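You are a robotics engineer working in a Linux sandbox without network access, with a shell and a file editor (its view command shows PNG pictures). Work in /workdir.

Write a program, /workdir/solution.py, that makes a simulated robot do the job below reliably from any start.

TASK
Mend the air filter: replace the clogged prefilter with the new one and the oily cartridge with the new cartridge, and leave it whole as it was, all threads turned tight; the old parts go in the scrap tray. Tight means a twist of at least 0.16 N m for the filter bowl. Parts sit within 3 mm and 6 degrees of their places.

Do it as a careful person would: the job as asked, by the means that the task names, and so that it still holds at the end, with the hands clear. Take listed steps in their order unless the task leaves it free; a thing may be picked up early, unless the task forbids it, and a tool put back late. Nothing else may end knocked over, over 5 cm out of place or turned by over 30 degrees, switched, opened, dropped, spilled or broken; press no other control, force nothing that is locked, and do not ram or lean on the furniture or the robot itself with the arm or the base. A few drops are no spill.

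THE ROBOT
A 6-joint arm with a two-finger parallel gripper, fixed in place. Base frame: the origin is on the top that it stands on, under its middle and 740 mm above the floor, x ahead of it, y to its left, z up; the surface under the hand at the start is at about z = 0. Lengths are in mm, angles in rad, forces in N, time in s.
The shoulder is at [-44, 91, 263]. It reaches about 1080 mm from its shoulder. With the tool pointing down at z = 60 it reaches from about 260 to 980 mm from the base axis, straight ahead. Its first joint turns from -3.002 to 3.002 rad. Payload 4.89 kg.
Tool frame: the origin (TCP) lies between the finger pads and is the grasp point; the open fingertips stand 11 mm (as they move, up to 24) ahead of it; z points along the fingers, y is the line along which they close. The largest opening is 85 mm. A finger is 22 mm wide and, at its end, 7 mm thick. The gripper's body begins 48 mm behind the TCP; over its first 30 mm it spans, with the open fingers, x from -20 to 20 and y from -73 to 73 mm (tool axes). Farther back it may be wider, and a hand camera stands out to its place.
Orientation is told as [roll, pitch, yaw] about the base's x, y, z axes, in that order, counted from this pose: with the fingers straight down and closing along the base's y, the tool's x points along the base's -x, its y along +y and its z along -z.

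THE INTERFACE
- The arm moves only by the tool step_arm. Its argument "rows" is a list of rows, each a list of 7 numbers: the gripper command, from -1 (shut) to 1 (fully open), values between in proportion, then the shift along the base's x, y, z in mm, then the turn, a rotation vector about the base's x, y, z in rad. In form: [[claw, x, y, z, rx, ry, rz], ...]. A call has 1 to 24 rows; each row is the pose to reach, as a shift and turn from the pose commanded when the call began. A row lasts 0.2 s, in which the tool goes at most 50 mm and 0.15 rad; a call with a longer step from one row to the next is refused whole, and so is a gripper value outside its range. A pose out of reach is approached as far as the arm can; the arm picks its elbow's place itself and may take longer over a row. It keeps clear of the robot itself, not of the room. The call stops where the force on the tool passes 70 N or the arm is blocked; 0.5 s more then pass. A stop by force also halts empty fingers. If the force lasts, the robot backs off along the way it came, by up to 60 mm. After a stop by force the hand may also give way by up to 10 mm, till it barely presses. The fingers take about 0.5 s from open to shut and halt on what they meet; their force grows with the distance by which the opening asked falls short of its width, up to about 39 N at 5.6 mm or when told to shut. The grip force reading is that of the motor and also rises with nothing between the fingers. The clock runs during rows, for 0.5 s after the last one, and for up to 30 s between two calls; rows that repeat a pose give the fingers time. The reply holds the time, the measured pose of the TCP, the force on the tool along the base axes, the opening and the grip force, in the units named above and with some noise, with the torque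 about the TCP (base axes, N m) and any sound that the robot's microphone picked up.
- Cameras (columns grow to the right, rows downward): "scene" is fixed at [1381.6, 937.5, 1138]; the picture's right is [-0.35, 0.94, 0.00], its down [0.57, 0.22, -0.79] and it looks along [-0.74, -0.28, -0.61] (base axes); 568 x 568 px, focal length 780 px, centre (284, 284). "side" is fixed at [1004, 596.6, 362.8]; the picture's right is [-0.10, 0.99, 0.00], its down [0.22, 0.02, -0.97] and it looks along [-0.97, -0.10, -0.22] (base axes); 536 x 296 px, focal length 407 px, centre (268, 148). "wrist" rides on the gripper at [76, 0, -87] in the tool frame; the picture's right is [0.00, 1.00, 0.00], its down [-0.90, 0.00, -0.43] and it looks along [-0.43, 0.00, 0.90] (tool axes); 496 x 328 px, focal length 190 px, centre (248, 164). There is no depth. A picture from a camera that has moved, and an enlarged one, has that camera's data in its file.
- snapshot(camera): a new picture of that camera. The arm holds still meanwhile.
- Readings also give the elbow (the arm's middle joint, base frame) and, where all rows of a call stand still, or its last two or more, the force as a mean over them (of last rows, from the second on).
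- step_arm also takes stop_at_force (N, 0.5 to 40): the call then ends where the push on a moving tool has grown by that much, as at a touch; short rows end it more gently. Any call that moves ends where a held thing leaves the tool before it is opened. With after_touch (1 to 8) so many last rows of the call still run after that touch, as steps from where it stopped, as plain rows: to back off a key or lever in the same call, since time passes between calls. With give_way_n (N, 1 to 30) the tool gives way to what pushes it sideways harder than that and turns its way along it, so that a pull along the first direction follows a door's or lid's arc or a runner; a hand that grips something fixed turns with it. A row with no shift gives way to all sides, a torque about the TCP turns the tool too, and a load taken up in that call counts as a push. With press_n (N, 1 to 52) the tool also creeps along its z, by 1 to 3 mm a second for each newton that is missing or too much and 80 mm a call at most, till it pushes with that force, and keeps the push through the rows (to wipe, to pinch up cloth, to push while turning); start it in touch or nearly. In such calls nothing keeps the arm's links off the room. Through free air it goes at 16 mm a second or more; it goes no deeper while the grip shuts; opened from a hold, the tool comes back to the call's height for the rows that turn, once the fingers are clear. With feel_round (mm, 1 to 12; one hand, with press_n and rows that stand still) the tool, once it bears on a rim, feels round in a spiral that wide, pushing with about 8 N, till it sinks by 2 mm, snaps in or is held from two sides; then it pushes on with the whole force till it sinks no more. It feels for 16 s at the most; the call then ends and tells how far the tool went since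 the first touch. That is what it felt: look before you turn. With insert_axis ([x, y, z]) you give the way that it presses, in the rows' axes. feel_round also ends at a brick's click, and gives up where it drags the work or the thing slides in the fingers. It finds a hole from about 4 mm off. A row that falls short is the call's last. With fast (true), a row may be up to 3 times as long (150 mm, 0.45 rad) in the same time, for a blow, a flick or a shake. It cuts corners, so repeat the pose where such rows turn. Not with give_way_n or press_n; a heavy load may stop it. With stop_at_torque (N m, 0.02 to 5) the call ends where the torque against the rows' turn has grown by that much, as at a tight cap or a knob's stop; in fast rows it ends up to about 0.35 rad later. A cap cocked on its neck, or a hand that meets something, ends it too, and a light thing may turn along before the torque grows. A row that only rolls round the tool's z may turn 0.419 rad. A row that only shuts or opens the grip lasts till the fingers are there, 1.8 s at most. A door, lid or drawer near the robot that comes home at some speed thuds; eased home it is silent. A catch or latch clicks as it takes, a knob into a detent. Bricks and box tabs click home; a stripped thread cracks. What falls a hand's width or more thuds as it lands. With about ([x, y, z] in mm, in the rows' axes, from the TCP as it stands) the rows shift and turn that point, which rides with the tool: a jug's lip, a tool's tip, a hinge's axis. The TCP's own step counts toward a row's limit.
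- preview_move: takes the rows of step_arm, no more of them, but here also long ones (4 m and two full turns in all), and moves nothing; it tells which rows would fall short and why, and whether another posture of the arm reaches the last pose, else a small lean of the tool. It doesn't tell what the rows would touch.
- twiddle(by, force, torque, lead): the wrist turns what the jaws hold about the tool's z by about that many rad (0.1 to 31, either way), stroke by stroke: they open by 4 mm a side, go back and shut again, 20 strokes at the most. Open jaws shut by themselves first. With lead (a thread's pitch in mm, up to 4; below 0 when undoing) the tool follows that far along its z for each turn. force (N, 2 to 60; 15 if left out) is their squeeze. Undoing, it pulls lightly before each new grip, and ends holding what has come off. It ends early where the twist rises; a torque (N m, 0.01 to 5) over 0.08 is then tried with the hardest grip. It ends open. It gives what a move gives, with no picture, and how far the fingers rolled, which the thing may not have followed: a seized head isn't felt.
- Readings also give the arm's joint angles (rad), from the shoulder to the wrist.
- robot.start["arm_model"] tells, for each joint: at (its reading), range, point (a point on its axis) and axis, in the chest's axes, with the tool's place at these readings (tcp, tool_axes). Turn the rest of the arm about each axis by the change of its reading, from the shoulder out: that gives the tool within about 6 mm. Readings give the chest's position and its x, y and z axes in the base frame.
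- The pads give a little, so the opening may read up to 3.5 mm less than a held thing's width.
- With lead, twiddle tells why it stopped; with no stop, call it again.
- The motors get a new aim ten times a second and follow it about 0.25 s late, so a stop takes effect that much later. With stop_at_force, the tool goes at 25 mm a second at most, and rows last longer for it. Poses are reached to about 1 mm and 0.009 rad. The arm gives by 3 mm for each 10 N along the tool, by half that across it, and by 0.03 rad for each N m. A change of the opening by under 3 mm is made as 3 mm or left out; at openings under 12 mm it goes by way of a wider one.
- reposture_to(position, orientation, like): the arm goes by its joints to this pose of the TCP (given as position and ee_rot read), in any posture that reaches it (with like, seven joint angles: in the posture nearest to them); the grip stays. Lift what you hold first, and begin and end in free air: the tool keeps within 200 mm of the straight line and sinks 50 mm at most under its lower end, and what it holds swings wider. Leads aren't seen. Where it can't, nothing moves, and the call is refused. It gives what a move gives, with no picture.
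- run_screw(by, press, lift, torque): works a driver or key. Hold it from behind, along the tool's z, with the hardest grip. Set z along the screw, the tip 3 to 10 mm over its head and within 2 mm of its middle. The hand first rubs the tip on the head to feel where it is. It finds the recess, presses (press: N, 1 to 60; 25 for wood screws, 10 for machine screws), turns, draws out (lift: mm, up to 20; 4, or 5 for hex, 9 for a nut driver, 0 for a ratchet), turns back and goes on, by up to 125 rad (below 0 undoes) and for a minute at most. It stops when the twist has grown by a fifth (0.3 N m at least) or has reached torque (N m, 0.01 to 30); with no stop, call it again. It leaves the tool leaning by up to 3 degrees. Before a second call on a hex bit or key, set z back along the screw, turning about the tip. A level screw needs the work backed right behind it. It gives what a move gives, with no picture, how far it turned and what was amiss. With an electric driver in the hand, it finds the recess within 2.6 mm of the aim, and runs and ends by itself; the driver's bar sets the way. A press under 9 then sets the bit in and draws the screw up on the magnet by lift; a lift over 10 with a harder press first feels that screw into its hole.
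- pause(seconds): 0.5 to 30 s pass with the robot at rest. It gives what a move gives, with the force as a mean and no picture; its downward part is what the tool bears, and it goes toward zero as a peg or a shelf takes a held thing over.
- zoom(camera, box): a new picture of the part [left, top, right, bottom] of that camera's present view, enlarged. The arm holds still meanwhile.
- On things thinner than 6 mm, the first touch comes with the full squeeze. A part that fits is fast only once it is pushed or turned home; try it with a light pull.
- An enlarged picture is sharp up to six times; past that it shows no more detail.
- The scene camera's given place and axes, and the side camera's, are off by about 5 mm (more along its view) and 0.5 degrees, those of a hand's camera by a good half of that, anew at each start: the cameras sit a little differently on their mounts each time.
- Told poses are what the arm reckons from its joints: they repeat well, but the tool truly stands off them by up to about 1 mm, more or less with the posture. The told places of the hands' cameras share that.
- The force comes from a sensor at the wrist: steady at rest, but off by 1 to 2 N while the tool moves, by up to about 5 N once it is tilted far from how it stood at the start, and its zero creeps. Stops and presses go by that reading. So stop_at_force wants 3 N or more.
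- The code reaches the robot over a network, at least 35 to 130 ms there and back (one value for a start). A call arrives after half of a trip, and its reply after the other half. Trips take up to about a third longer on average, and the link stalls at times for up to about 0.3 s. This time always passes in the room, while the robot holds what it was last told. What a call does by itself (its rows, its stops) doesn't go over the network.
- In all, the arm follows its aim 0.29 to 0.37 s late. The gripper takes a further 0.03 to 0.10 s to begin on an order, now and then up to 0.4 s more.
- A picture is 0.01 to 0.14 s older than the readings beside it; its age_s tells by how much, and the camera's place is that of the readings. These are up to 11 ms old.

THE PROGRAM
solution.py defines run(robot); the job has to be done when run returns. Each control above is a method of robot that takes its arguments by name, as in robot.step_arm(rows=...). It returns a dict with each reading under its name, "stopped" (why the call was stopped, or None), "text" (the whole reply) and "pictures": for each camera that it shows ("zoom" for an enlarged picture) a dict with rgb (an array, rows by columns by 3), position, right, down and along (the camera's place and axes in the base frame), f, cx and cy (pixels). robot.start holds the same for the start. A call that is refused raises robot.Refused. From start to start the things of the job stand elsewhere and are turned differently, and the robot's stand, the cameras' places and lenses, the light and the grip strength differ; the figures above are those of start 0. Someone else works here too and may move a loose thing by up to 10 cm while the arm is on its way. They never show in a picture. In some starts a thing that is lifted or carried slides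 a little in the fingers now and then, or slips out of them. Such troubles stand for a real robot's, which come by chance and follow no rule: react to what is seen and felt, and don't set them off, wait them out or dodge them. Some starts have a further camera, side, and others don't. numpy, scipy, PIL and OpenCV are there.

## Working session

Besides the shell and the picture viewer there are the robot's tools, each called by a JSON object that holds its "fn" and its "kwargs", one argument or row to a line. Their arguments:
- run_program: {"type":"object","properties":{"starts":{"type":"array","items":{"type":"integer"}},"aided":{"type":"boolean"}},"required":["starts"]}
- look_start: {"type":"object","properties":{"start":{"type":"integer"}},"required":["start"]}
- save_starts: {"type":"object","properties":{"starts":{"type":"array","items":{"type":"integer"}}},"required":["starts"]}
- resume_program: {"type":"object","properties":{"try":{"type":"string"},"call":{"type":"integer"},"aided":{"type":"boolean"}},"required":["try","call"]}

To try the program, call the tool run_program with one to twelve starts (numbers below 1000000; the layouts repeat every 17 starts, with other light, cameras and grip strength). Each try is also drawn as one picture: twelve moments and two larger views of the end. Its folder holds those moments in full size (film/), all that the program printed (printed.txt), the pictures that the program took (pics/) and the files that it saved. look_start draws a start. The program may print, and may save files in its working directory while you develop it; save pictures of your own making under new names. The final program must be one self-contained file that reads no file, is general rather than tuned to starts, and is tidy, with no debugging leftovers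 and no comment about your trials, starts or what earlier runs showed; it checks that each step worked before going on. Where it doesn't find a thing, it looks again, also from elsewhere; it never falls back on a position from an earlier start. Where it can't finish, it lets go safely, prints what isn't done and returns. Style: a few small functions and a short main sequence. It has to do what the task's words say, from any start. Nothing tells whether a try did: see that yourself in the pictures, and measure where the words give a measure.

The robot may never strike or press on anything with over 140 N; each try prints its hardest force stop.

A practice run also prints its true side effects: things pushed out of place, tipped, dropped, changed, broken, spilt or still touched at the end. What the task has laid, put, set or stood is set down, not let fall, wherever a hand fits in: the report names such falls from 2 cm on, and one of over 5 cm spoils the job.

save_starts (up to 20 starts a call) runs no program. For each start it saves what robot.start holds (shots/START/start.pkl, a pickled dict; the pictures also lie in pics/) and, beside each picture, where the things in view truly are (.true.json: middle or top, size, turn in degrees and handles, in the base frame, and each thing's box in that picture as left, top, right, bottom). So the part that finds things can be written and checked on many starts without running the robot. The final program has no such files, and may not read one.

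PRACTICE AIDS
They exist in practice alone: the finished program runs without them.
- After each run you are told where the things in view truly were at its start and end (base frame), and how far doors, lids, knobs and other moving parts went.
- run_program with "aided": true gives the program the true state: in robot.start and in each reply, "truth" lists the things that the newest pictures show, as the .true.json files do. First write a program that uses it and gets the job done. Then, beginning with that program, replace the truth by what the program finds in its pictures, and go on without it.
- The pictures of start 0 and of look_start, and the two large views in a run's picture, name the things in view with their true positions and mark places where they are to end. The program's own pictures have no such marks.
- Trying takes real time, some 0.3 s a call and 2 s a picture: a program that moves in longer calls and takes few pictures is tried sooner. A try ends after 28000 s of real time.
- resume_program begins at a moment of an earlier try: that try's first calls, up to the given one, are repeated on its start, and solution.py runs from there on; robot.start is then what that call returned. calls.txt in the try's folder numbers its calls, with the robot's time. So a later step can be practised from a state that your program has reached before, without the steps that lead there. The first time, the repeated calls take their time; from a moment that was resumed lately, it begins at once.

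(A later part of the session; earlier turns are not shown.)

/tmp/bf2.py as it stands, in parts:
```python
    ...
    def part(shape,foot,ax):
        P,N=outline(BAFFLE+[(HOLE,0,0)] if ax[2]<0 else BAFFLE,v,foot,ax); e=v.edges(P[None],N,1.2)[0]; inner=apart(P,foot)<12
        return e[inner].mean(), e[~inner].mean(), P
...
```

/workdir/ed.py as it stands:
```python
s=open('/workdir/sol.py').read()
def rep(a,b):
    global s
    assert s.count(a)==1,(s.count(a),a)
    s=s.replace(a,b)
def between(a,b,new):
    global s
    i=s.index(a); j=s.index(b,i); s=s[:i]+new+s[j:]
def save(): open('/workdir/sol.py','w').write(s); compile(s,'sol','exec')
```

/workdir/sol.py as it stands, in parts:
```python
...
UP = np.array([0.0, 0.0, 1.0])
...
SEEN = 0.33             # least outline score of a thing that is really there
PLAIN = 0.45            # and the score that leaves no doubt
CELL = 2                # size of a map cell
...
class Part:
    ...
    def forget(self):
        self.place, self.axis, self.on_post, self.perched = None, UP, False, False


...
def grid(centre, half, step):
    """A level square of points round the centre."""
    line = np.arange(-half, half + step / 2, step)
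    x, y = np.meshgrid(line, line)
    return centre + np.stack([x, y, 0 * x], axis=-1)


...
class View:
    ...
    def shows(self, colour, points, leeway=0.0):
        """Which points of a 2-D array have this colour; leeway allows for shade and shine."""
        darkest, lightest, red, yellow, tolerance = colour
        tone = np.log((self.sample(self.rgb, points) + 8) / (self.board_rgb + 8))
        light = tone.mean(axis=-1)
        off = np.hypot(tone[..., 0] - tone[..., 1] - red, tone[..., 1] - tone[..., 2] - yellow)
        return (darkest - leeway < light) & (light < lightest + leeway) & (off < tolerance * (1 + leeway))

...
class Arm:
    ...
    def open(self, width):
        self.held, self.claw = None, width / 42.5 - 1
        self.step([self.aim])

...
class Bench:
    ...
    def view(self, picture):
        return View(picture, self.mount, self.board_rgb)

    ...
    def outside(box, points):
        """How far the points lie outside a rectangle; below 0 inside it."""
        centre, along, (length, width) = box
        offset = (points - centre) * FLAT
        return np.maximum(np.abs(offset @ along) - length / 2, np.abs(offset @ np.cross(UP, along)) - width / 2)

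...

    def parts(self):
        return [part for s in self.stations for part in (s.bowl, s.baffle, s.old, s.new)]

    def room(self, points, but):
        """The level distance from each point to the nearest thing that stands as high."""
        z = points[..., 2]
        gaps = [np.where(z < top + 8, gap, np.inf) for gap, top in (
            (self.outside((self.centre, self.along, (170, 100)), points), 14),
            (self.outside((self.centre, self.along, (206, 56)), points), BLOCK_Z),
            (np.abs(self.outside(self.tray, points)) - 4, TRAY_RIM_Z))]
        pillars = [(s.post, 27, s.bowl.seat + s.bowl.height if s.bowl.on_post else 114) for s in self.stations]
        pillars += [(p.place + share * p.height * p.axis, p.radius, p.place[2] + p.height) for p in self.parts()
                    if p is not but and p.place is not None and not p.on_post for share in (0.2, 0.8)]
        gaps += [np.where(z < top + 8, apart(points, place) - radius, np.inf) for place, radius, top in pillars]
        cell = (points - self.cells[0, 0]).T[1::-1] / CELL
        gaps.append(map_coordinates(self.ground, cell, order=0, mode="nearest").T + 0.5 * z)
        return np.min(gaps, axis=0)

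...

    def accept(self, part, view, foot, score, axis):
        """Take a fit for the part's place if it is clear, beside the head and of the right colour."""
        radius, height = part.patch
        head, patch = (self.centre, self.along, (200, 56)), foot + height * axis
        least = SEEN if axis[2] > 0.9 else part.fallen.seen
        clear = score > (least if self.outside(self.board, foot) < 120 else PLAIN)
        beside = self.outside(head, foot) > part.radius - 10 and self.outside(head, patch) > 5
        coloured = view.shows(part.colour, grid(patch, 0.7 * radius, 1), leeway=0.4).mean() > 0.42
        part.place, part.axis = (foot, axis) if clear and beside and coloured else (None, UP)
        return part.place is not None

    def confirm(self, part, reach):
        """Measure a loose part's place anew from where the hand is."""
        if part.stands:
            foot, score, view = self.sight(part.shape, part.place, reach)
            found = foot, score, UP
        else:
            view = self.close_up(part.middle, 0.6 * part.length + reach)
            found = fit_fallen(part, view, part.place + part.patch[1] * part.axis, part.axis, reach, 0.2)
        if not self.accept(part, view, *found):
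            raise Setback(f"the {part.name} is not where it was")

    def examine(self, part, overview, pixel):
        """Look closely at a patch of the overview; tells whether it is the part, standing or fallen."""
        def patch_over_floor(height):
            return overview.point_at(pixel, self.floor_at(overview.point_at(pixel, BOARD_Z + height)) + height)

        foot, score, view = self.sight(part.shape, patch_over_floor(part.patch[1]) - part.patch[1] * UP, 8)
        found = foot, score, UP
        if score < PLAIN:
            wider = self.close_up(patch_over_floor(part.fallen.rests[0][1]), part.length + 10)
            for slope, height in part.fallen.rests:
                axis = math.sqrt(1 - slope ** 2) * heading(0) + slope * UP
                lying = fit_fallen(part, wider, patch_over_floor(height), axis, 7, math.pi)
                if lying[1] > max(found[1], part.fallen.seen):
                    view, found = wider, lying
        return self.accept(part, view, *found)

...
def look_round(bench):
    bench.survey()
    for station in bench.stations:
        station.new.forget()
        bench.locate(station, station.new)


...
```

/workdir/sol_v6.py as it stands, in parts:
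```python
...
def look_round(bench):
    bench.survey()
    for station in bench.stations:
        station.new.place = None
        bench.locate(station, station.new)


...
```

View /tmp/a.png

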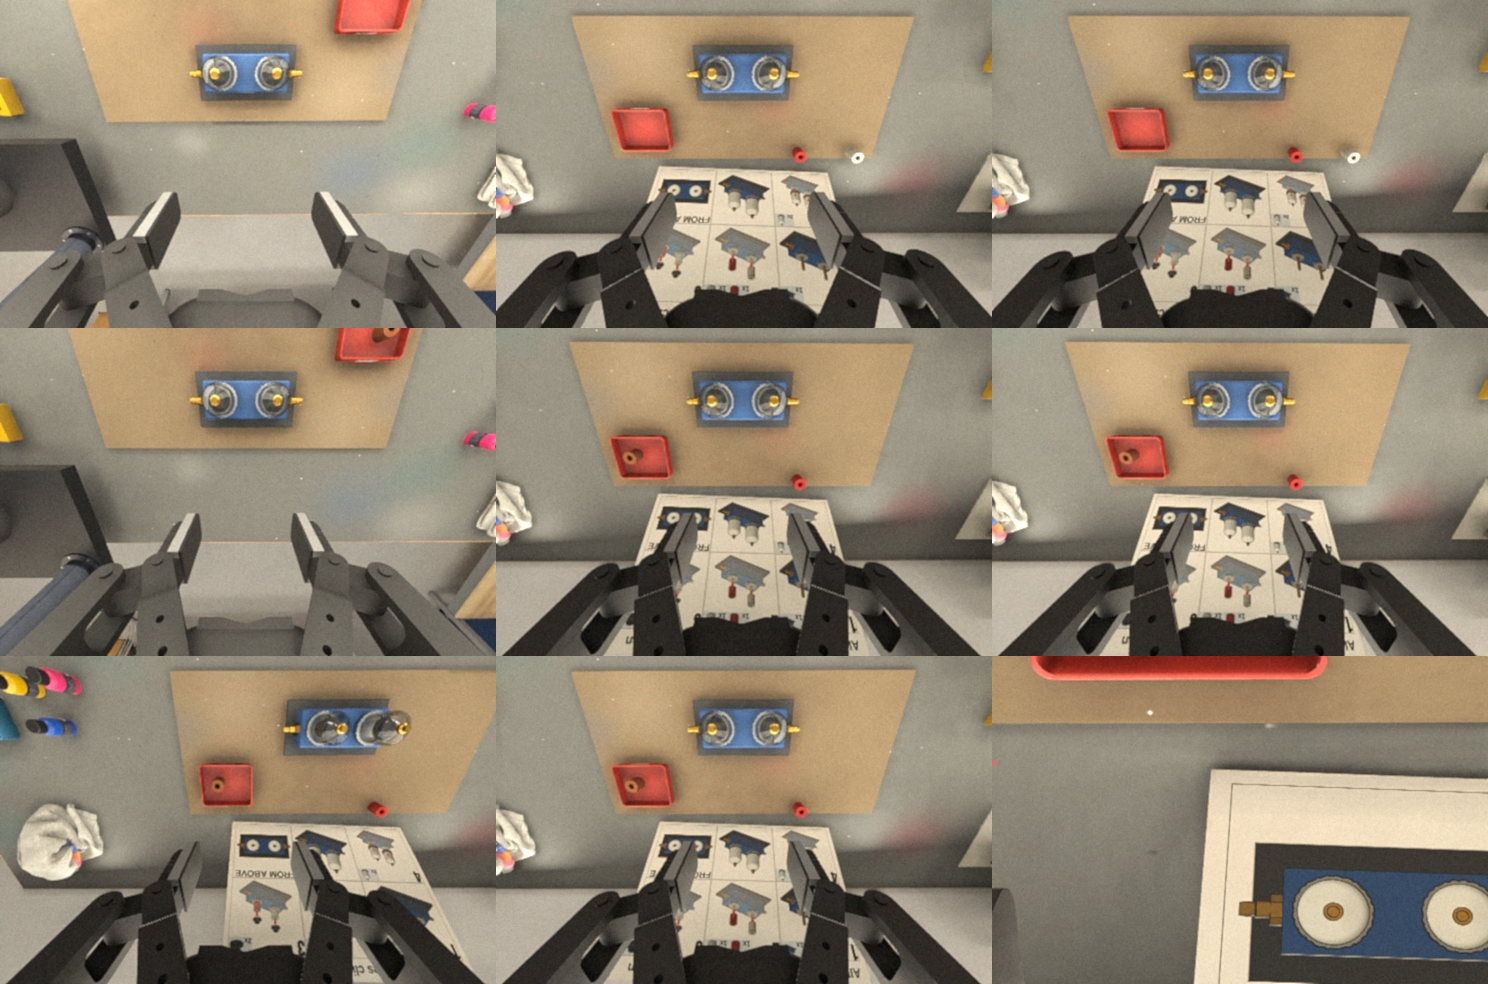

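```bash
cd /workdir && python - <<'E'
import ed
ed.rep("        station.new.forget()\n","        station.new.place = None\n")
ed.rep('''        cell = (points - self.cells[0, 0]).T[1::-1] / CELL
        gaps.append(map_coordinates(self.ground, cell, order=0, mode="nearest").T + 0.5 * z)
''','''        gaps.append(self.open_ground(points) + 0.5 * z)
''')
ed.rep('''    def parts(self):''','''    def open_ground(self, points):
        """How far the points lie from whatever stands round the board; below 0 within it."""
        cell = (points - self.cells[0, 0]).T[1::-1] / CELL
        return map_coordinates(self.ground, cell, order=0, mode="nearest").T

    def parts(self):''')
ed.between("    def accept(","    def confirm(",'''    def accept(self, part, view, foot, score, axis):
        """Take a fit for the part's place if it is clear, of the right colour and where a part can be."""
        radius, height = part.patch
        head, patch = (self.centre, self.along, (200, 56)), foot + height * axis
        stands = axis[2] > 0.9
        least = SEEN if stands else part.fallen.seen
        clear = score > (least if self.outside(self.board, foot) < 120 else PLAIN)
        beside = self.outside(head, foot) > part.radius - 10 and self.outside(head, patch) > 5
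        grounded = stands or self.open_ground(np.array([foot, patch])).max() > 8
        coloured = view.shows(part.colour, grid(patch, 0.7 * radius, 1), leeway=0.4).mean() > 0.42
        part.place, part.axis = (foot, axis) if clear and beside and grounded and coloured else (None, UP)
        return part.place is not None

''')
ed.rep("part.patch[1] * UP, 8)\n        found = foot, score, UP","part.patch[1] * UP, 14)\n        found = foot, score, UP")
ed.save()
E
awk 'length>120{print FILENAME": "FNR}' sol.py; python -c "import sol"; sed 's/NDROP=0/NDROP=2/; s/HALF=0/HALF=1/' dev.py > solution.py; grep -n "NDROP=\|^HALF" solution.py
```

```text
11:DROPS=[]; NDROP=2; SEED=0; WHERE=('rise>go',); ROWS=(3,9)
12:HALF=1
```

{"fn": "run_program", "kwargs": {
  "starts": [79,86,78,81,82,83,84,85,87,88,89,57],
  "aided": true
}}

```text
start 79: the program ran to its end; ended at 551 s after 334 calls; force stops 0; side effects: none; picture: runs/046_start79/film.png
truly, at the start (base frame, mm): new prefilter middle [432.0, -294.0, 23.0], turned 161.0 degrees; new cartridge middle [430.0, -422.0, 23.0], turned -174.0 degrees; baffle middle [263.0, -508.0, 107.0], turned -90.0 degrees; filter bowl middle [263.0, -508.0, 104.0], turned -90.0 degrees; baffle middle [263.0, -592.0, 107.0], turned -90.0 degrees; filter bowl middle [263.0, -592.0, 104.0], turned -90.0 degrees; clogged prefilter middle [263.0, -508.0, 82.0], turned -90.0 degrees; oily cartridge middle [263.0, -592.0, 82.0], turned -90.0 degrees; f scrap top [373.0, -765.0, 10.0], turned -90.0 degrees; filter head middle [263.0, -550.0, 57.0], turned -90.0 degrees; air filter board middle [308.0, -550.0, 3.0], turned -90.0 degrees
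truly, at the end (base frame, mm): new prefilter middle [263.0, -508.0, 82.0], turned 69.0 degrees; new cartridge middle [430.0, -422.0, 23.0], turned -174.0 degrees; baffle middle [263.0, -508.0, 107.0], turned -23.0 degrees; filter bowl middle [263.0, -508.0, 104.0], turned -48.0 degrees; baffle middle [263.0, -592.0, 107.0], turned -90.0 degrees; filter bowl middle [263.0, -592.0, 104.0], turned -90.0 degrees; clogged prefilter middle [371.0, -781.0, 27.0], turned -90.0 degrees; oily cartridge middle [263.0, -592.0, 82.0], turned -90.0 degrees; f scrap top [373.0, -765.0, 10.0], turned -90.0 degrees; filter head middle [263.0, -550.0, 57.0], turned -90.0 degrees; air filter board middle [308.0, -550.0, 3.0], turned -90.0 degrees; air filter leaflet middle [575.0, -552.0, 133.0], turned -92.0 degrees; scrap tray middle [373.0, -765.0, 20.0], turned -90.0 degrees
166 FORCED DROP ('baffle', 2) 4
167 Trying again: the baffle slipped out of the fingers.
206 FORCED DROP ('bowl', 2) 8
207 Trying again: the bowl slipped out of the fingers.
HALF DONE
calls 334 t 551.0

start 86: the program ran to its end; ended at 529 s after 314 calls; force stops 0; side effects: none; picture: runs/046_start86/film.png
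truly, at the start (base frame, mm): new prefilter middle [93.0, 412.0, 23.0], turned 158.0 degrees; new cartridge middle [53.0, 435.0, 23.0], turned -126.0 degrees; baffle middle [173.0, 475.0, 107.0], turned 45.0 degrees; filter bowl middle [173.0, 475.0, 104.0], turned 45.0 degrees; baffle middle [233.0, 534.0, 107.0], turned 45.0 degrees; filter bowl middle [233.0, 534.0, 104.0], turned 45.0 degrees; clogged prefilter middle [173.0, 475.0, 82.0], turned 45.0 degrees; oily cartridge middle [233.0, 534.0, 82.0], turned 45.0 degrees; f scrap top [277.0, 734.0, 10.0], turned 45.0 degrees; air filter leaflet middle [-75.0, 660.0, 133.0], turned 47.0 degrees; air filter board middle [171.0, 536.0, 3.0], turned 45.0 degrees; filter head middle [203.0, 504.0, 57.0], turned 45.0 degrees; scrap tray middle [277.0, 734.0, 20.0], turned 45.0 degrees
truly, at the end (base frame, mm): new prefilter middle [172.0, 474.0, 82.0], turned 148.0 degrees; new cartridge middle [53.0, 435.0, 23.0], turned -126.0 degrees; baffle middle [172.0, 474.0, 107.0], turned 45.0 degrees; filter bowl middle [172.0, 474.0, 104.0], turned -55.0 degrees; baffle middle [231.0, 533.0, 107.0], turned 45.0 degrees; filter bowl middle [231.0, 533.0, 104.0], turned 45.0 degrees; clogged prefilter middle [261.0, 711.0, 27.0], turned 45.0 degrees; oily cartridge middle [231.0, 533.0, 82.0], turned 45.0 degrees; f scrap top [277.0, 734.0, 10.0], turned 45.0 degrees; filter head middle [202.0, 504.0, 57.0], turned 45.0 degrees; air filter board middle [171.0, 536.0, 3.0], turned 45.0 degrees; air filter leaflet middle [-75.0, 660.0, 133.0], turned 47.0 degrees; scrap tray middle [277.0, 734.0, 20.0], turned 45.0 degrees
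133 FORCED DROP ('new prefilter', 1) 3
134 Trying again: the new prefilter slipped out of the fingers.
148 Trying again: the new prefilter is not where it was.
206 FORCED DROP ('bowl', 2) 7
207 Trying again: the bowl slipped out of the fingers.
HALF DONE
calls 314 t 528.7

start 78: the program ran to its end; ended at 569 s after 319 calls; force stops 0; side effects: none; picture: runs/046_start78/film.png
truly, at the start (base frame, mm): new prefilter middle [576.0, -376.0, 23.0], turned 3.0 degrees; new cartridge middle [500.0, -336.0, 23.0], turned -144.0 degrees; baffle middle [392.0, -213.0, 107.0], turned 180.0 degrees; filter bowl middle [392.0, -213.0, 104.0], turned 180.0 degrees; baffle middle [308.0, -213.0, 107.0], turned 180.0 degrees; filter bowl middle [308.0, -213.0, 104.0], turned 180.0 degrees; clogged prefilter middle [392.0, -213.0, 82.0], turned 180.0 degrees; oily cartridge middle [308.0, -213.0, 82.0], turned 180.0 degrees; f scrap top [135.0, -323.0, 10.0], turned 180.0 degrees; filter head middle [350.0, -213.0, 57.0], turned 180.0 degrees; air filter board middle [350.0, -258.0, 3.0], turned 180.0 degrees
truly, at the end (base frame, mm): new prefilter middle [392.0, -214.0, 82.0], turned -129.0 degrees; new cartridge middle [500.0, -336.0, 23.0], turned -144.0 degrees; baffle middle [392.0, -214.0, 107.0], turned 180.0 degrees; filter bowl middle [392.0, -214.0, 104.0], turned -27.0 degrees; baffle middle [308.0, -214.0, 107.0], turned 180.0 degrees; filter bowl middle [308.0, -214.0, 104.0], turned 180.0 degrees; clogged prefilter middle [161.0, -322.0, 27.0], turned -180.0 degrees; oily cartridge middle [308.0, -214.0, 82.0], turned 180.0 degrees; f scrap top [135.0, -323.0, 10.0], turned 180.0 degrees; filter head middle [350.0, -214.0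, 57.0], turned 180.0 degrees; air filter board middle [350.0, -258.0, 3.0], turned 180.0 degrees; air filter leaflet middle [322.0, -523.0, 133.0], turned 177.0 degrees; scrap tray middle [135.0, -323.0, 20.0], turned 180.0 degrees
137 FORCED DROP ('new prefilter', 1) 3
138 Trying again: the new prefilter slipped out of the fingers.
208 FORCED DROP ('bowl', 2) 7
209 Trying again: the bowl slipped out of the fingers.
HALF DONE
calls 319 t 569.4

start 81: the program ran to its end; ended at 686 s after 395 calls; force stops 0; side effects: none; picture: runs/046_start81/film.png
truly, at the start (base frame, mm): new prefilter middle [646.0, -272.0, 23.0], turned -40.0 degrees; new cartridge middle [352.0, -354.0, 23.0], turned 69.0 degrees; baffle middle [392.0, -213.0, 107.0], turned 180.0 degrees; filter bowl middle [392.0, -213.0, 104.0], turned 180.0 degrees; baffle middle [308.0, -213.0, 107.0], turned 180.0 degrees; filter bowl middle [308.0, -213.0, 104.0], turned 180.0 degrees; clogged prefilter middle [392.0, -213.0, 82.0], turned 180.0 degrees; oily cartridge middle [308.0, -213.0, 82.0], turned 180.0 degrees; f scrap top [135.0, -323.0, 10.0], turned 180.0 degrees; filter head middle [350.0, -213.0, 57.0], turned 180.0 degrees; air filter board middle [350.0, -258.0, 3.0], turned 180.0 degrees; pad box middle [855.0, -173.0, 14.0], turned -92.0 degrees
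truly, at the end (base frame, mm): new prefilter middle [392.0, -215.0, 82.0], turned -33.0 degrees; new cartridge middle [352.0, -355.0, 23.0], turned 69.0 degrees; baffle middle [392.0, -215.0, 107.0], turned -170.0 degrees; filter bowl middle [392.0, -215.0, 104.0], turned 86.0 degrees; baffle middle [308.0, -215.0, 107.0], turned 180.0 degrees; filter bowl middle [308.0, -215.0, 104.0], turned 180.0 degrees; clogged prefilter middle [162.0, -323.0, 27.0], turned -179.0 degrees; oily cartridge middle [308.0, -215.0, 82.0], turned 180.0 degrees; f scrap top [135.0, -324.0, 10.0], turned 180.0 degrees; filter head middle [350.0, -215.0, 57.0], turned 180.0 degrees; air filter board middle [350.0, -259.0, 3.0], turned 180.0 degrees; air filter leaflet middle [321.0, -525.0, 133.0], turned 178.0 degrees; scrap tray middle [135.0, -324.0, 20.0], turned 180.0 degrees
135 FORCED DROP ('new prefilter', 1) 3
136 Trying again: the new prefilter slipped out of the fingers.
195 FORCED DROP ('bowl', 2) 7
196 Trying again: the bowl slipped out of the fingers.
218 Trying again: the bowl slipped out of the fingers.
261 Trying again: the bowl slipped out of the fingers.
285 Trying again: the bowl sits askew in the fingers.
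HALF DONE
calls 395 t 685.6

start 82: the program ran to its end; ended at 515 s after 302 calls; force stops 0; side effects: none; picture: runs/046_start82/film.png
truly, at the start (base frame, mm): new prefilter middle [106.0, 399.0, 23.0], turned -131.0 degrees; new cartridge middle [122.0, 558.0, 23.0], turned -144.0 degrees; baffle middle [173.0, 475.0, 107.0], turned 45.0 degrees; filter bowl middle [173.0, 475.0, 104.0], turned 45.0 degrees; baffle middle [233.0, 534.0, 107.0], turned 45.0 degrees; filter bowl middle [233.0, 534.0, 104.0], turned 45.0 degrees; clogged prefilter middle [173.0, 475.0, 82.0], turned 45.0 degrees; oily cartridge middle [233.0, 534.0, 82.0], turned 45.0 degrees; f scrap top [277.0, 734.0, 10.0], turned 45.0 degrees; filter head middle [203.0, 504.0, 57.0], turned 45.0 degrees; air filter board middle [171.0, 536.0, 3.0], turned 45.0 degrees
truly, at the end (base frame, mm): new prefilter middle [173.0, 475.0, 82.0], turned -131.0 degrees; new cartridge middle [122.0, 558.0, 23.0], turned -144.0 degrees; baffle middle [173.0, 474.0, 107.0], turned 137.0 degrees; filter bowl middle [173.0, 474.0, 104.0], turned -47.0 degrees; baffle middle [232.0, 534.0, 107.0], turned 45.0 degrees; filter bowl middle [232.0, 534.0, 104.0], turned 45.0 degrees; clogged prefilter middle [260.0, 713.0, 27.0], turned 45.0 degrees; oily cartridge middle [232.0, 534.0, 82.0], turned 45.0 degrees; f scrap top [277.0, 734.0, 10.0], turned 45.0 degrees; filter head middle [203.0, 504.0, 57.0], turned 45.0 degrees; air filter board middle [171.0, 536.0, 3.0], turned 45.0 degrees; scrap tray middle [277.0, 734.0, 20.0], turned 45.0 degrees; air filter leaflet middle [7.0, 753.0, 133.0], turned 45.0 degrees
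153 FORCED DROP ('baffle', 2) 6
154 Trying again: the baffle slipped out of the fingers.
192 FORCED DROP ('bowl', 2) 5
193 Trying again: the bowl slipped out of the fingers.
HALF DONE
calls 302 t 515.2

start 83: the program ran to its end; ended at 493 s after 304 calls; force stops 0; side effects: none; picture: runs/046_start83/film.png
truly, at the start (base frame, mm): new prefilter middle [33.0, 375.0, 23.0], turned 151.0 degrees; new cartridge middle [47.0, 530.0, 23.0], turned 107.0 degrees; baffle middle [173.0, 475.0, 107.0], turned 45.0 degrees; filter bowl middle [173.0, 475.0, 104.0], turned 45.0 degrees; baffle middle [233.0, 534.0, 107.0], turned 45.0 degrees; filter bowl middle [233.0, 534.0, 104.0], turned 45.0 degrees; clogged prefilter middle [173.0, 475.0, 82.0], turned 45.0 degrees; oily cartridge middle [233.0, 534.0, 82.0], turned 45.0 degrees; f scrap top [277.0, 734.0, 10.0], turned 45.0 degrees; air filter leaflet middle [52.0, 793.0, 133.0], turned 42.0 degrees; air filter board middle [171.0, 536.0, 3.0], turned 45.0 degrees; filter head middle [203.0, 504.0, 57.0], turned 45.0 degrees
truly, at the end (base frame, mm): new prefilter middle [172.0, 474.0, 82.0], turned 114.0 degrees; new cartridge middle [46.0, 530.0, 23.0], turned 107.0 degrees; baffle middle [172.0, 473.0, 107.0], turned 45.0 degrees; filter bowl middle [172.0, 473.0, 104.0], turned -44.0 degrees; baffle middle [232.0, 533.0, 107.0], turned 45.0 degrees; filter bowl middle [232.0, 533.0, 104.0], turned 45.0 degrees; clogged prefilter middle [261.0, 713.0, 27.0], turned 45.0 degrees; oily cartridge middle [232.0, 533.0, 82.0], turned 45.0 degrees; f scrap top [277.0, 734.0, 10.0], turned 45.0 degrees; filter head middle [202.0, 503.0, 57.0], turned 45.0 degrees; air filter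 board middle [171.0, 536.0, 3.0], turned 45.0 degrees; scrap tray middle [277.0, 734.0, 20.0], turned 45.0 degrees; air filter leaflet middle [52.0, 793.0, 133.0], turned 42.0 degrees
138 FORCED DROP ('new prefilter', 1) 3
139 Trying again: the new prefilter slipped out of the fingers.
197 FORCED DROP ('bowl', 2) 7
198 Trying again: the bowl slipped out of the fingers.
HALF DONE
calls 304 t 493.1

start 84: the program ran to its end; ended at 482 s after 294 calls; force stops 0; side effects: none; picture: runs/046_start84/film.png
truly, at the start (base frame, mm): new prefilter middle [121.0, 392.0, 23.0], turned -29.0 degrees; new cartridge middle [30.0, 406.0, 23.0], turned 128.0 degrees; baffle middle [173.0, 474.0, 107.0], turned 45.0 degrees; filter bowl middle [173.0, 474.0, 104.0], turned 45.0 degrees; baffle middle [233.0, 534.0, 107.0], turned 45.0 degrees; filter bowl middle [233.0, 534.0, 104.0], turned 45.0 degrees; clogged prefilter middle [173.0, 474.0, 82.0], turned 45.0 degrees; oily cartridge middle [233.0, 534.0, 82.0], turned 45.0 degrees; f scrap top [277.0, 734.0, 10.0], turned 45.0 degrees
truly, at the end (base frame, mm): new prefilter middle [174.0, 473.0, 82.0], turned -27.0 degrees; new cartridge middle [30.0, 406.0, 23.0], turned 128.0 degrees; baffle middle [174.0, 474.0, 107.0], turned -45.0 degrees; filter bowl middle [174.0, 474.0, 104.0], turned 127.0 degrees; baffle middle [233.0, 533.0, 107.0], turned 45.0 degrees; filter bowl middle [233.0, 533.0, 104.0], turned 45.0 degrees; clogged prefilter middle [260.0, 713.0, 27.0], turned 44.0 degrees; oily cartridge middle [233.0, 533.0, 82.0], turned 45.0 degrees; f scrap top [277.0, 734.0, 10.0], turned 45.0 degrees; filter head middle [204.0, 503.0, 57.0], turned 45.0 degrees; air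 filter board middle [171.0, 536.0, 3.0], turned 45.0 degrees; air filter leaflet middle [-22.0, 718.0, 133.0], turned 42.0 degrees; scrap tray middle [277.0, 734.0, 20.0], turned 45.0 degrees
77 FORCED DROP ('bowl', 1) 5
78 Trying again: the bowl slipped out of the fingers.
167 FORCED DROP ('baffle', 2) 6
168 Trying again: the baffle slipped out of the fingers.
HALF DONE
calls 294 t 482.4

start 85: the program ran to its end; ended at 302 s after 191 calls; force stops 0; side effects: none; picture: runs/046_start85/film.png
truly, at the start (base frame, mm): new prefilter middle [1.0, 368.0, 23.0], turned -68.0 degrees; new cartridge middle [146.0, 616.0, 23.0], turned -91.0 degrees; baffle middle [173.0, 474.0, 107.0], turned 45.0 degrees; filter bowl middle [173.0, 474.0, 104.0], turned 45.0 degrees; baffle middle [233.0, 534.0, 107.0], turned 45.0 degrees; filter bowl middle [233.0, 534.0, 104.0], turned 45.0 degrees; clogged prefilter middle [173.0, 474.0, 82.0], turned 45.0 degrees; oily cartridge middle [233.0, 534.0, 82.0], turned 45.0 degrees; f scrap top [277.0, 734.0, 10.0], turned 45.0 degrees; air filter leaflet middle [-41.0, 712.0, 133.0], turned 45.0 degrees; filter head middle [203.0, 504.0, 57.0], turned 45.0 degrees; air filter board middle [171.0, 536.0, 3.0], turned 45.0 degrees
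truly, at the end (base frame, mm): new prefilter middle [-1.0, 415.0, 18.0], turned 155.0 degrees; new cartridge middle [146.0, 616.0, 23.0], turned -91.0 degrees; baffle middle [351.0, 618.0, 13.0], turned 68.0 degrees; filter bowl middle [5.0, 464.0, 54.0], turned 159.0 degrees; baffle middle [233.0, 534.0, 107.0], turned 45.0 degrees; filter bowl middle [233.0, 534.0, 104.0], turned 45.0 degrees; clogged prefilter middle [261.0, 714.0, 27.0], turned 45.0 degrees; oily cartridge middle [233.0, 534.0, 82.0], turned 45.0 degrees; f scrap top [277.0, 734.0, 10.0], turned 45.0 degrees; filter head middle [203.0, 504.0, 57.0], turned 45.0 degrees; air filter board middle [171.0, 536.0, 3.0], turned 45.0 degrees; scrap tray middle [277.0, 734.0, 20.0], turned 45.0 degrees
140 FORCED DROP ('new prefilter', 1) 3
141 Trying again: the new prefilter slipped out of the fingers.
151 Trying again: the hand cannot get at the new prefilter.
161 Trying again: the hand cannot get at the new prefilter.
171 Trying again: the hand cannot get at the new prefilter.
181 Trying again: the hand cannot get at the new prefilter.
191 Stopped, because the hand cannot get at the new prefilter. Not done: replace the prefilter, replace the cartridge.
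calls 191 t 302.1

start 87: the program ran to its end; ended at 513 s after 310 calls; force stops 0; side effects: none; picture: runs/046_start87/film.png
truly, at the start (base frame, mm): new prefilter middle [443.0, -296.0, 23.0], turned 140.0 degrees; new cartridge middle [381.0, -477.0, 23.0], turned 18.0 degrees; baffle middle [263.0, -508.0, 107.0], turned -90.0 degrees; filter bowl middle [263.0, -508.0, 104.0], turned -90.0 degrees; baffle middle [263.0, -592.0, 107.0], turned -90.0 degrees; filter bowl middle [263.0, -592.0, 104.0], turned -90.0 degrees; clogged prefilter middle [263.0, -508.0, 82.0], turned -90.0 degrees; oily cartridge middle [263.0, -592.0, 82.0], turned -90.0 degrees; f scrap top [373.0, -765.0, 10.0], turned -90.0 degrees
truly, at the end (base frame, mm): new prefilter middle [264.0, -509.0, 82.0], turned 156.0 degrees; new cartridge middle [381.0, -477.0, 23.0], turned 18.0 degrees; baffle middle [264.0, -509.0, 107.0], turned -90.0 degrees; filter bowl middle [264.0, -509.0, 104.0], turned -174.0 degrees; baffle middle [264.0, -593.0, 107.0], turned -90.0 degrees; filter bowl middle [264.0, -593.0, 104.0], turned -90.0 degrees; clogged prefilter middle [371.0, -781.0, 27.0], turned -90.0 degrees; oily cartridge middle [264.0, -593.0, 82.0], turned -90.0 degrees; f scrap top [374.0, -765.0, 10.0], turned -90.0 degrees; filter head middle [264.0, -551.0, 57.0], turned -90.0 degrees; air filter board middle [308.0, -550.0, 3.0], turned -90.0 degrees; air filter leaflet middle [569.0, -551.0, 133.0], turned -90.0 degrees; scrap tray middle [374.0, -765.0, 20.0], turned -90.0 degrees
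140 FORCED DROP ('new prefilter', 1) 3
141 Trying again: the new prefilter slipped out of the fingers.
202 FORCED DROP ('bowl', 2) 7
203 Trying again: the bowl slipped out of the fingers.
HALF DONE
calls 310 t 512.6

start 88: the program ran to its end; ended at 649 s after 381 calls; force stops 0; side effects: none; picture: runs/046_start88/film.png
truly, at the start (base frame, mm): new prefilter middle [84.0, 364.0, 23.0], turned 95.0 degrees; new cartridge middle [16.0, 532.0, 23.0], turned 174.0 degrees; baffle middle [173.0, 474.0, 107.0], turned 45.0 degrees; filter bowl middle [173.0, 474.0, 104.0], turned 45.0 degrees; baffle middle [233.0, 534.0, 107.0], turned 45.0 degrees; filter bowl middle [233.0, 534.0, 104.0], turned 45.0 degrees; clogged prefilter middle [173.0, 474.0, 82.0], turned 45.0 degrees; oily cartridge middle [233.0, 534.0, 82.0], turned 45.0 degrees; f scrap top [277.0, 734.0, 10.0], turned 45.0 degrees
truly, at the end (base frame, mm): new prefilter middle [173.0, 474.0, 82.0], turned 67.0 degrees; new cartridge middle [16.0, 532.0, 23.0], turned 174.0 degrees; baffle middle [173.0, 474.0, 107.0], turned 46.0 degrees; filter bowl middle [-65.0, 524.0, 25.0], turned -52.0 degrees; baffle middle [233.0, 534.0, 107.0], turned 45.0 degrees; filter bowl middle [233.0, 534.0, 104.0], turned 45.0 degrees; clogged prefilter middle [260.0, 712.0, 27.0], turned 45.0 degrees; oily cartridge middle [233.0, 534.0, 82.0], turned 45.0 degrees; f scrap top [277.0, 734.0, 10.0], turned 45.0 degrees; filter head middle [203.0, 504.0, 57.0], turned 45.0 degrees; air filter board middle [171.0, 536.0, 3.0], turned 45.0 degrees; air filter leaflet middle [-3.0, 737.0, 133.0], turned 43.0 degrees; scrap tray middle [277.0, 734.0, 20.0], turned 45.0 degrees
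157 FORCED DROP ('baffle', 2) 7
158 Trying again: the baffle slipped out of the fingers.
198 FORCED DROP ('bowl', 2) 5
199 Trying again: the bowl slipped out of the fingers.
246 Trying again: the hand cannot get at the bowl.
260 Trying again: the hand cannot get at the bowl.
305 Trying again: the hand cannot get at the bowl.
348 Trying again: the hand cannot get at the bowl.
381 Stopped, because the hand cannot get at the bowl. Not done: replace the prefilter, replace the cartridge.
calls 381 t 649.0

start 89: the program ran to its end; ended at 500 s after 307 calls; force stops 0; side effects: none; picture: runs/046_start89/film.png
truly, at the start (base frame, mm): new prefilter middle [64.0, 355.0, 23.0], turned 68.0 degrees; new cartridge middle [-74.0, 477.0, 23.0], turned 148.0 degrees; baffle middle [173.0, 475.0, 107.0], turned 45.0 degrees; filter bowl middle [173.0, 475.0, 104.0], turned 45.0 degrees; baffle middle [233.0, 534.0, 107.0], turned 45.0 degrees; filter bowl middle [233.0, 534.0, 104.0], turned 45.0 degrees; clogged prefilter middle [173.0, 475.0, 82.0], turned 45.0 degrees; oily cartridge middle [233.0, 534.0, 82.0], turned 45.0 degrees; f scrap top [277.0, 734.0, 10.0], turned 45.0 degrees; filter head middle [203.0, 504.0, 57.0], turned 45.0 degrees; air filter board middle [171.0, 536.0, 3.0], turned 45.0 degrees
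truly, at the end (base frame, mm): new prefilter middle [175.0, 475.0, 82.0], turned 34.0 degrees; new cartridge middle [-74.0, 478.0, 23.0], turned 148.0 degrees; baffle middle [175.0, 475.0, 107.0], turned 45.0 degrees; filter bowl middle [175.0, 475.0, 104.0], turned -49.0 degrees; baffle middle [234.0, 535.0, 107.0], turned 45.0 degrees; filter bowl middle [234.0, 535.0, 104.0], turned 45.0 degrees; clogged prefilter middle [260.0, 714.0, 27.0], turned 45.0 degrees; oily cartridge middle [234.0, 535.0, 82.0], turned 45.0 degrees; f scrap top [278.0, 734.0, 10.0], turned 45.0 degrees; filter head middle [204.0, 505.0, 57.0], turned 45.0 degrees; air filter board middle [172.0, 536.0, 3.0], turned 45.0 degrees; scrap tray middle [278.0, 734.0, 20.0], turned 45.0 degrees; air filter leaflet middle [-1.0, 751.0, 133.0], turned 45.0 degrees
158 FORCED DROP ('baffle', 2) 8
159 Trying again: the baffle slipped out of the fingers.
197 FORCED DROP ('bowl', 2) 3
198 Trying again: the bowl slipped out of the fingers.
HALF DONE
calls 307 t 500.2

start 57: the program ran to its end; ended at 510 s after 304 calls; force stops 0; side effects: none; picture: runs/046_start57/film.png
truly, at the start (base frame, mm): new prefilter middle [165.0, -322.0, 23.0], turned 88.0 degrees; new cartridge middle [354.0, -367.0, 23.0], turned 159.0 degrees; baffle middle [213.0, -458.0, 107.0], turned -90.0 degrees; filter bowl middle [213.0, -458.0, 104.0], turned -90.0 degrees; baffle middle [213.0, -542.0, 107.0], turned -90.0 degrees; filter bowl middle [213.0, -542.0, 104.0], turned -90.0 degrees; clogged prefilter middle [213.0, -458.0, 82.0], turned -90.0 degrees; oily cartridge middle [213.0, -542.0, 82.0], turned -90.0 degrees; f scrap top [323.0, -715.0, 10.0], turned -90.0 degrees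; filter head middle [213.0, -500.0, 57.0], turned -90.0 degrees; air filter board middle [258.0, -500.0, 3.0], turned -90.0 degrees; air filter leaflet middle [524.0, -495.0, 133.0], turned -89.0 degrees; scrap tray middle [323.0, -715.0, 20.0], turned -90.0 degrees
truly, at the end (base frame, mm): new prefilter middle [213.0, -459.0, 82.0], turned 86.0 degrees; new cartridge middle [354.0, -367.0, 23.0], turned 159.0 degrees; baffle middle [213.0, -458.0, 107.0], turned -90.0 degrees; filter bowl middle [213.0, -458.0, 104.0], turned -161.0 degrees; baffle middle [213.0, -542.0, 107.0], turned -90.0 degrees; filter bowl middle [213.0, -542.0, 104.0], turned -90.0 degrees; clogged prefilter middle [320.0, -732.0, 27.0], turned -90.0 degrees; oily cartridge middle [213.0, -542.0, 82.0], turned -90.0 degrees; f scrap top [323.0, -715.0, 10.0], turned -90.0 degrees; filter head middle [213.0, -500.0, 57.0], turned -90.0 degrees; air filter board middle [258.0, -500.0, 3.0], turned -90.0 degrees; air filter leaflet middle [524.0, -495.0, 133.0], turned -89.0 degrees; scrap tray middle [323.0, -715.0, 20.0], turned -90.0 degrees
138 FORCED DROP ('new prefilter', 1) 3
139 Trying again: the new prefilter slipped out of the fingers.
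196 FORCED DROP ('bowl', 2) 7
197 Trying again: the bowl slipped out of the fingers.
HALF DONE
calls 304 t 509.7
```

```bash
cd /workdir; sed -n '/^196 SAY/,/^290 /p' runs/046_start81/out.txt | grep -v "overviews\|fell_on_post" | cut -c1-235 | sed 's/mount>fetch>//; s/pick_up>//' | awk '/ (L|S|SAY) /|| /touch|close_on|slip|left the|open/' | head -70; echo; grep -E " (L|SAY|V) " runs/046_start88/out.txt | sed -n '/199 SAY/,/260 SAY/p' | cut -c1-220| tail -8;  grep -E " (L|SAY|V) " runs/046_start85/out.txt | sed -n '/141 SAY/,/151 SAY/p' | cut -c1-220| tail -4
python - <<'E'
from PIL import Image
W=Image.new('RGB',(1280,1200))
for i,s in enumerate((85,88,81)):
    W.paste(Image.open(f'runs/046_start{s}/film.png').crop((0,600,1280,1000) if s!=81 else (0,200,1280,600)),(0,400*i))
W.save('/tmp/a.png')
E
```

```text
196 SAY Trying again: the bowl slipped out of the fingers.
206 S locate>examine foot [ 582.12 -280.81    6.  ] moved [1.7  0.35] score 0.18 ('filter bowl', array([-19.88, -16.81]), 94)
207 L locate>examine foot [ 575.17 -225.56   34.16] axis [ 0.59 -0.81 -0.07] score 0.40 ('filter bowl', array([ 1.05,  0.13, -0.17]), 94)
207 L locate>examine foot [ 573.81 -230.63   39.72] axis [ 0.64 -0.75 -0.19] score 0.33 ('filter bowl', array([ 2.18, -2.02, -0.3 ]), 94)
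208 M take_from_bench>open 1  t 365.8 [350.0, -137.3, 340.2] [-0.004, -0.004, 1.571] F [0.5, -0.2, 0.0] T -0.02 w 66.4 j -2.447   
211 L take_from_bench>confirm foot [ 574.72 -225.66   34.16] axis [ 0.59 -0.81 -0.07] score 0.32 ('filter bowl', array([ 0.6 ,  0.03, -0.17]), 94)
213 L take_from_bench>confirm foot [ 574.52 -225.46   34.16] axis [ 0.59 -0.81 -0.07] score 0.31 ('filter bowl', array([ 0.4 ,  0.23, -0.17]), 94)
215 M take_from_bench>touch 16 {'stop_at_force': 8} t 377.5 [602.9, -263.4, 31.8] [-0.003, 0.0, 2.201] F [0.2, 0.6, 0.3] T 0.0 w 66.4 j -2.88   
216 M take_from_bench>close_on 1  t 379.2 [602.4, -263.7, 31.7] [-0.005, 0.0, 2.201] F [0.5, 0.6, 0.3] T -0.01 w 46.4 j -2.88   
218 M park>set_down>travel>rise>go 13  t 381.2 [601.9, -263.6, 140.4] [-0.005, -0.005, 2.201] F [0.2, 0.7, -0.4] T -0.02 w 0.0 j -2.882 STOP stopped in row 6: the held thing left the tool; the commanded pose is   
218 SAY Trying again: the bowl slipped out of the fingers.
229 S locate>examine foot [ 593.61 -270.51    6.  ] moved [3.15 0.65] score 0.13 ('filter bowl', array([-21.39, -21.51]), 94)
230 L locate>examine foot [ 587.59 -211.8    34.16] axis [ 0.59 -0.81 -0.07] score 0.38 ('filter bowl', array([ 0.47, -1.11, -0.17]), 94)
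230 L locate>examine foot [ 586.26 -215.95   39.72] axis [ 0.64 -0.75 -0.19] score 0.29 ('filter bowl', array([ 1.63, -2.34, -0.3 ]), 94)
231 M take_from_bench>open 1  t 404.7 [349.8, -289.0, 340.2] [0.005, 0.002, -1.571] F [-0.2, 1.1, -0.8] T -0.02 w 67.2 j 0.45   
235 L take_from_bench>confirm foot [ 587.34 -211.1    34.16] axis [ 0.59 -0.81 -0.07] score 0.32 ('filter bowl', array([ 0.22, -0.41, -0.17]), 94)
237 L take_from_bench>confirm foot [ 587.39 -210.9    34.16] axis [ 0.59 -0.81 -0.07] score 0.29 ('filter bowl', array([ 0.27, -0.21, -0.17]), 94)
239 M take_from_bench>touch 16 {'stop_at_force': 8} t 420.8 [614.8, -249.5, 31.8] [0.002, -0.003, 2.201] F [-0.1, 0.3, -0.4] T 0.0 w 67.2 j -2.845   
240 M take_from_bench>close_on 1  t 422.6 [614.9, -249.5, 32.0] [0.0, 0.004, 2.201] F [0.5, 0.7, 0.1] T -0.01 w 46.0 j -2.845   
245 M park>set_down>touch 20 {'stop_at_force': 8} t 436.8 [529.6, -311.2, 241.0] [-0.009, 1.253, -0.201] F [1.7, 0.8, -1.9] T 0.15 w 46.0 j -0.148   
246 M park>set_down>touch 20 {'stop_at_force': 8} t 441.5 [529.5, -311.5, 142.2] [-0.007, 1.253, -0.201] F [1.4, 2.1, -2.4] T 0.31 w 46.0 j -0.148   
247 M park>set_down>touch 15 {'stop_at_force': 8} t 445.2 [529.7, -311.0, 72.2] [-0.007, 1.253, -0.201] F [1.6, 1.2, -1.6] T 0.19 w 46.0 j -0.148   
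248 M park>set_down>touch 16 {'stop_at_force': 4} t 447.2 [529.7, -311.1, 61.4] [-0.009, 1.253, -0.201] F [1.3, 1.5, -0.2] T 0.2 w 46.0 j -0.148 STOP stopped in row 7: the force on the tool changed by as much as was aske  
249 M park>set_down>open 1  t 448.4 [529.7, -311.1, 61.3] [-0.009, 1.253, -0.201] F [1.4, 1.4, -1.2] T 0.19 w 62.8 j -0.148   
251 M take_from_bench>open 1  t 454.0 [530.1, -311.1, 339.7] [-0.009, 1.253, -0.201] F [1.9, 1.8, -2.5] T 0.27 w 66.8 j -0.147   
254 S take_from_bench>confirm foot [ 548.17 -315.46    6.  ] moved [ 1.75 -0.3 ] score 0.67 ('filter bowl', array([ 0.17, -0.46]), 0)
256 S take_from_bench>confirm foot [ 547.82 -315.26    6.  ] moved [-0.35  0.2 ] score 0.69 ('filter bowl', array([-0.18, -0.26]), 0)
258 M take_from_bench>touch 16 {'stop_at_force': 8} t 465.6 [548.1, -315.2, 64.3] [-0.002, 0.002, -0.398] F [0.6, 0.6, 0.2] T -0.01 w 66.8 j -0.408   
259 M take_from_bench>close_on 1  t 467.4 [548.1, -315.2, 64.4] [-0.002, 0.002, -0.396] F [0.5, 0.2, 0.3] T 0.0 w 46.4 j -0.408   
260 S mount>sight_held foot [ 547.77 -315.26    6.  ] moved [-0.05  0.  ] score 0.65 ('filter bowl', array([-0.23, -0.26]), 0)
261 M mount>sight_post>travel>rise>go 11  t 468.9 [547.8, -314.7, 147.6] [-0.002, -0.002, -0.398] F [0.1, 0.3, -0.5] T -0.01 w 0.0 j -0.408 STOP stopped in row 5: the held thing left the tool; the commanded pose is   
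261 SAY Trying again: the bowl slipped out of the fingers.
271 S locate>examine foot [ 547.97 -325.35    6.  ] moved [-0.45 -0.2 ] score 0.73 ('filter bowl', array([ 0.97, -0.35]), 0)
272 M take_from_bench>open 1  t 483.5 [350.2, -289.2, 339.6] [0.001, -0.002, -1.574] F [0.8, 0.2, 0.3] T -0.03 w 66.4 j 0.457   
275 S take_from_bench>confirm foot [ 547.77 -325.25    6.  ] moved [-0.2  0.1] score 0.69 ('filter bowl', array([ 0.77, -0.25]), 0)
277 S take_from_bench>confirm foot [ 547.62 -325.15    6.  ] moved [-0.15  0.1 ] score 0.70 ('filter bowl', array([ 0.62, -0.15]), 0)
279 M take_from_bench>touch 16 {'stop_at_force': 8} t 493.9 [547.6, -324.9, 63.9] [0.0, 0.0, -0.789] F [-0.1, 0.7, 0.0] T 0.0 w 66.4 j -0.03   
280 M take_from_bench>close_on 1  t 495.8 [547.6, -324.7, 64.1] [0.002, 0.0, -0.789] F [0.0, 0.8, 0.3] T 0.01 w 45.6 j -0.03   
281 S mount>sight_held foot [ 547.72 -324.65    6.  ] moved [0.1 0.5] score 0.68 ('filter bowl', array([0.72, 0.35]), 0)
284 S mount>sight_post foot [ 392.41 -214.18    0.  ] moved [ 0.05 -0.1 ] score 0.44 ('new prefilter', array([ 0.41, -0.18]), 0)
285 S mount>sight_held foot [ 395.71 -214.32  164.7 ] moved [ 3.95 -0.95] score 0.32 ('filter bowl', array([ 2.71, -0.32]), 0)
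285 SAY Trying again: the bowl sits askew in the fingers.
290 M park>set_down>touch 20 {'stop_at_force': 8} t 515.0 [546.5, -314.5, 125.2] [-0.003, 0.002, -0.787] F [0.3, 0.2, 0.1] T 0.0 w 45.2 j -0.017   

246 SAY Trying again: the hand cannot get at the bowl.
255 L mount>fetch>pick_up>locate>examine foot [190.27 497.45  34.16] axis [-0.72 -0.69 -0.07] score 0.22 ('new prefilter', array([-17.07,  -9.19, -51.17]), 0)
255 L mount>fetch>pick_up>locate>examine foot [204.5  496.44  39.72] axis [-0.74 -0.65 -0.19] score 0.26 ('new prefilter', array([ -3.56,  -8.31, -51.3 ]), 0)
257 L mount>fetch>pick_up>locate>examine foot [216.68 509.06  34.16] axis [ 0.59  0.8  -0.07] score 0.27 ('baffle', array([ 11.69,  13.28, -76.17]), 0)
257 L mount>fetch>pick_up>locate>examine foot [217.46 509.15  39.72] axis [ 0.64  0.74 -0.19] score 0.30 ('baffle', array([ 14.94,  10.44, -76.31]), 0)
259 L mount>fetch>pick_up>locate>examine foot [-29.09 554.18  28.16] axis [-0.75 -0.66 -0.07] score 0.42 ('filter bowl', array([ 0.29, -1.06, -0.16]), 94)
259 L mount>fetch>pick_up>locate>examine foot [-29.72 550.59  33.72] axis [-0.76 -0.62 -0.19] score 0.34 ('filter bowl', array([-0.98, -2.73, -0.3 ]), 94)
260 SAY Trying again: the hand cannot get at the bowl.
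141 SAY Trying again: the new prefilter slipped out of the fingers.
150 L mount>fetch>pick_up>locate>examine foot [  5.15 430.23  18.5 ] axis [-0.4  -0.92  0.  ] score 0.60 ('new prefilter', array([-0.64, -0.35,  0.5 ]), 90)
151 SAY Trying again: the hand cannot get at the new prefilter.
```

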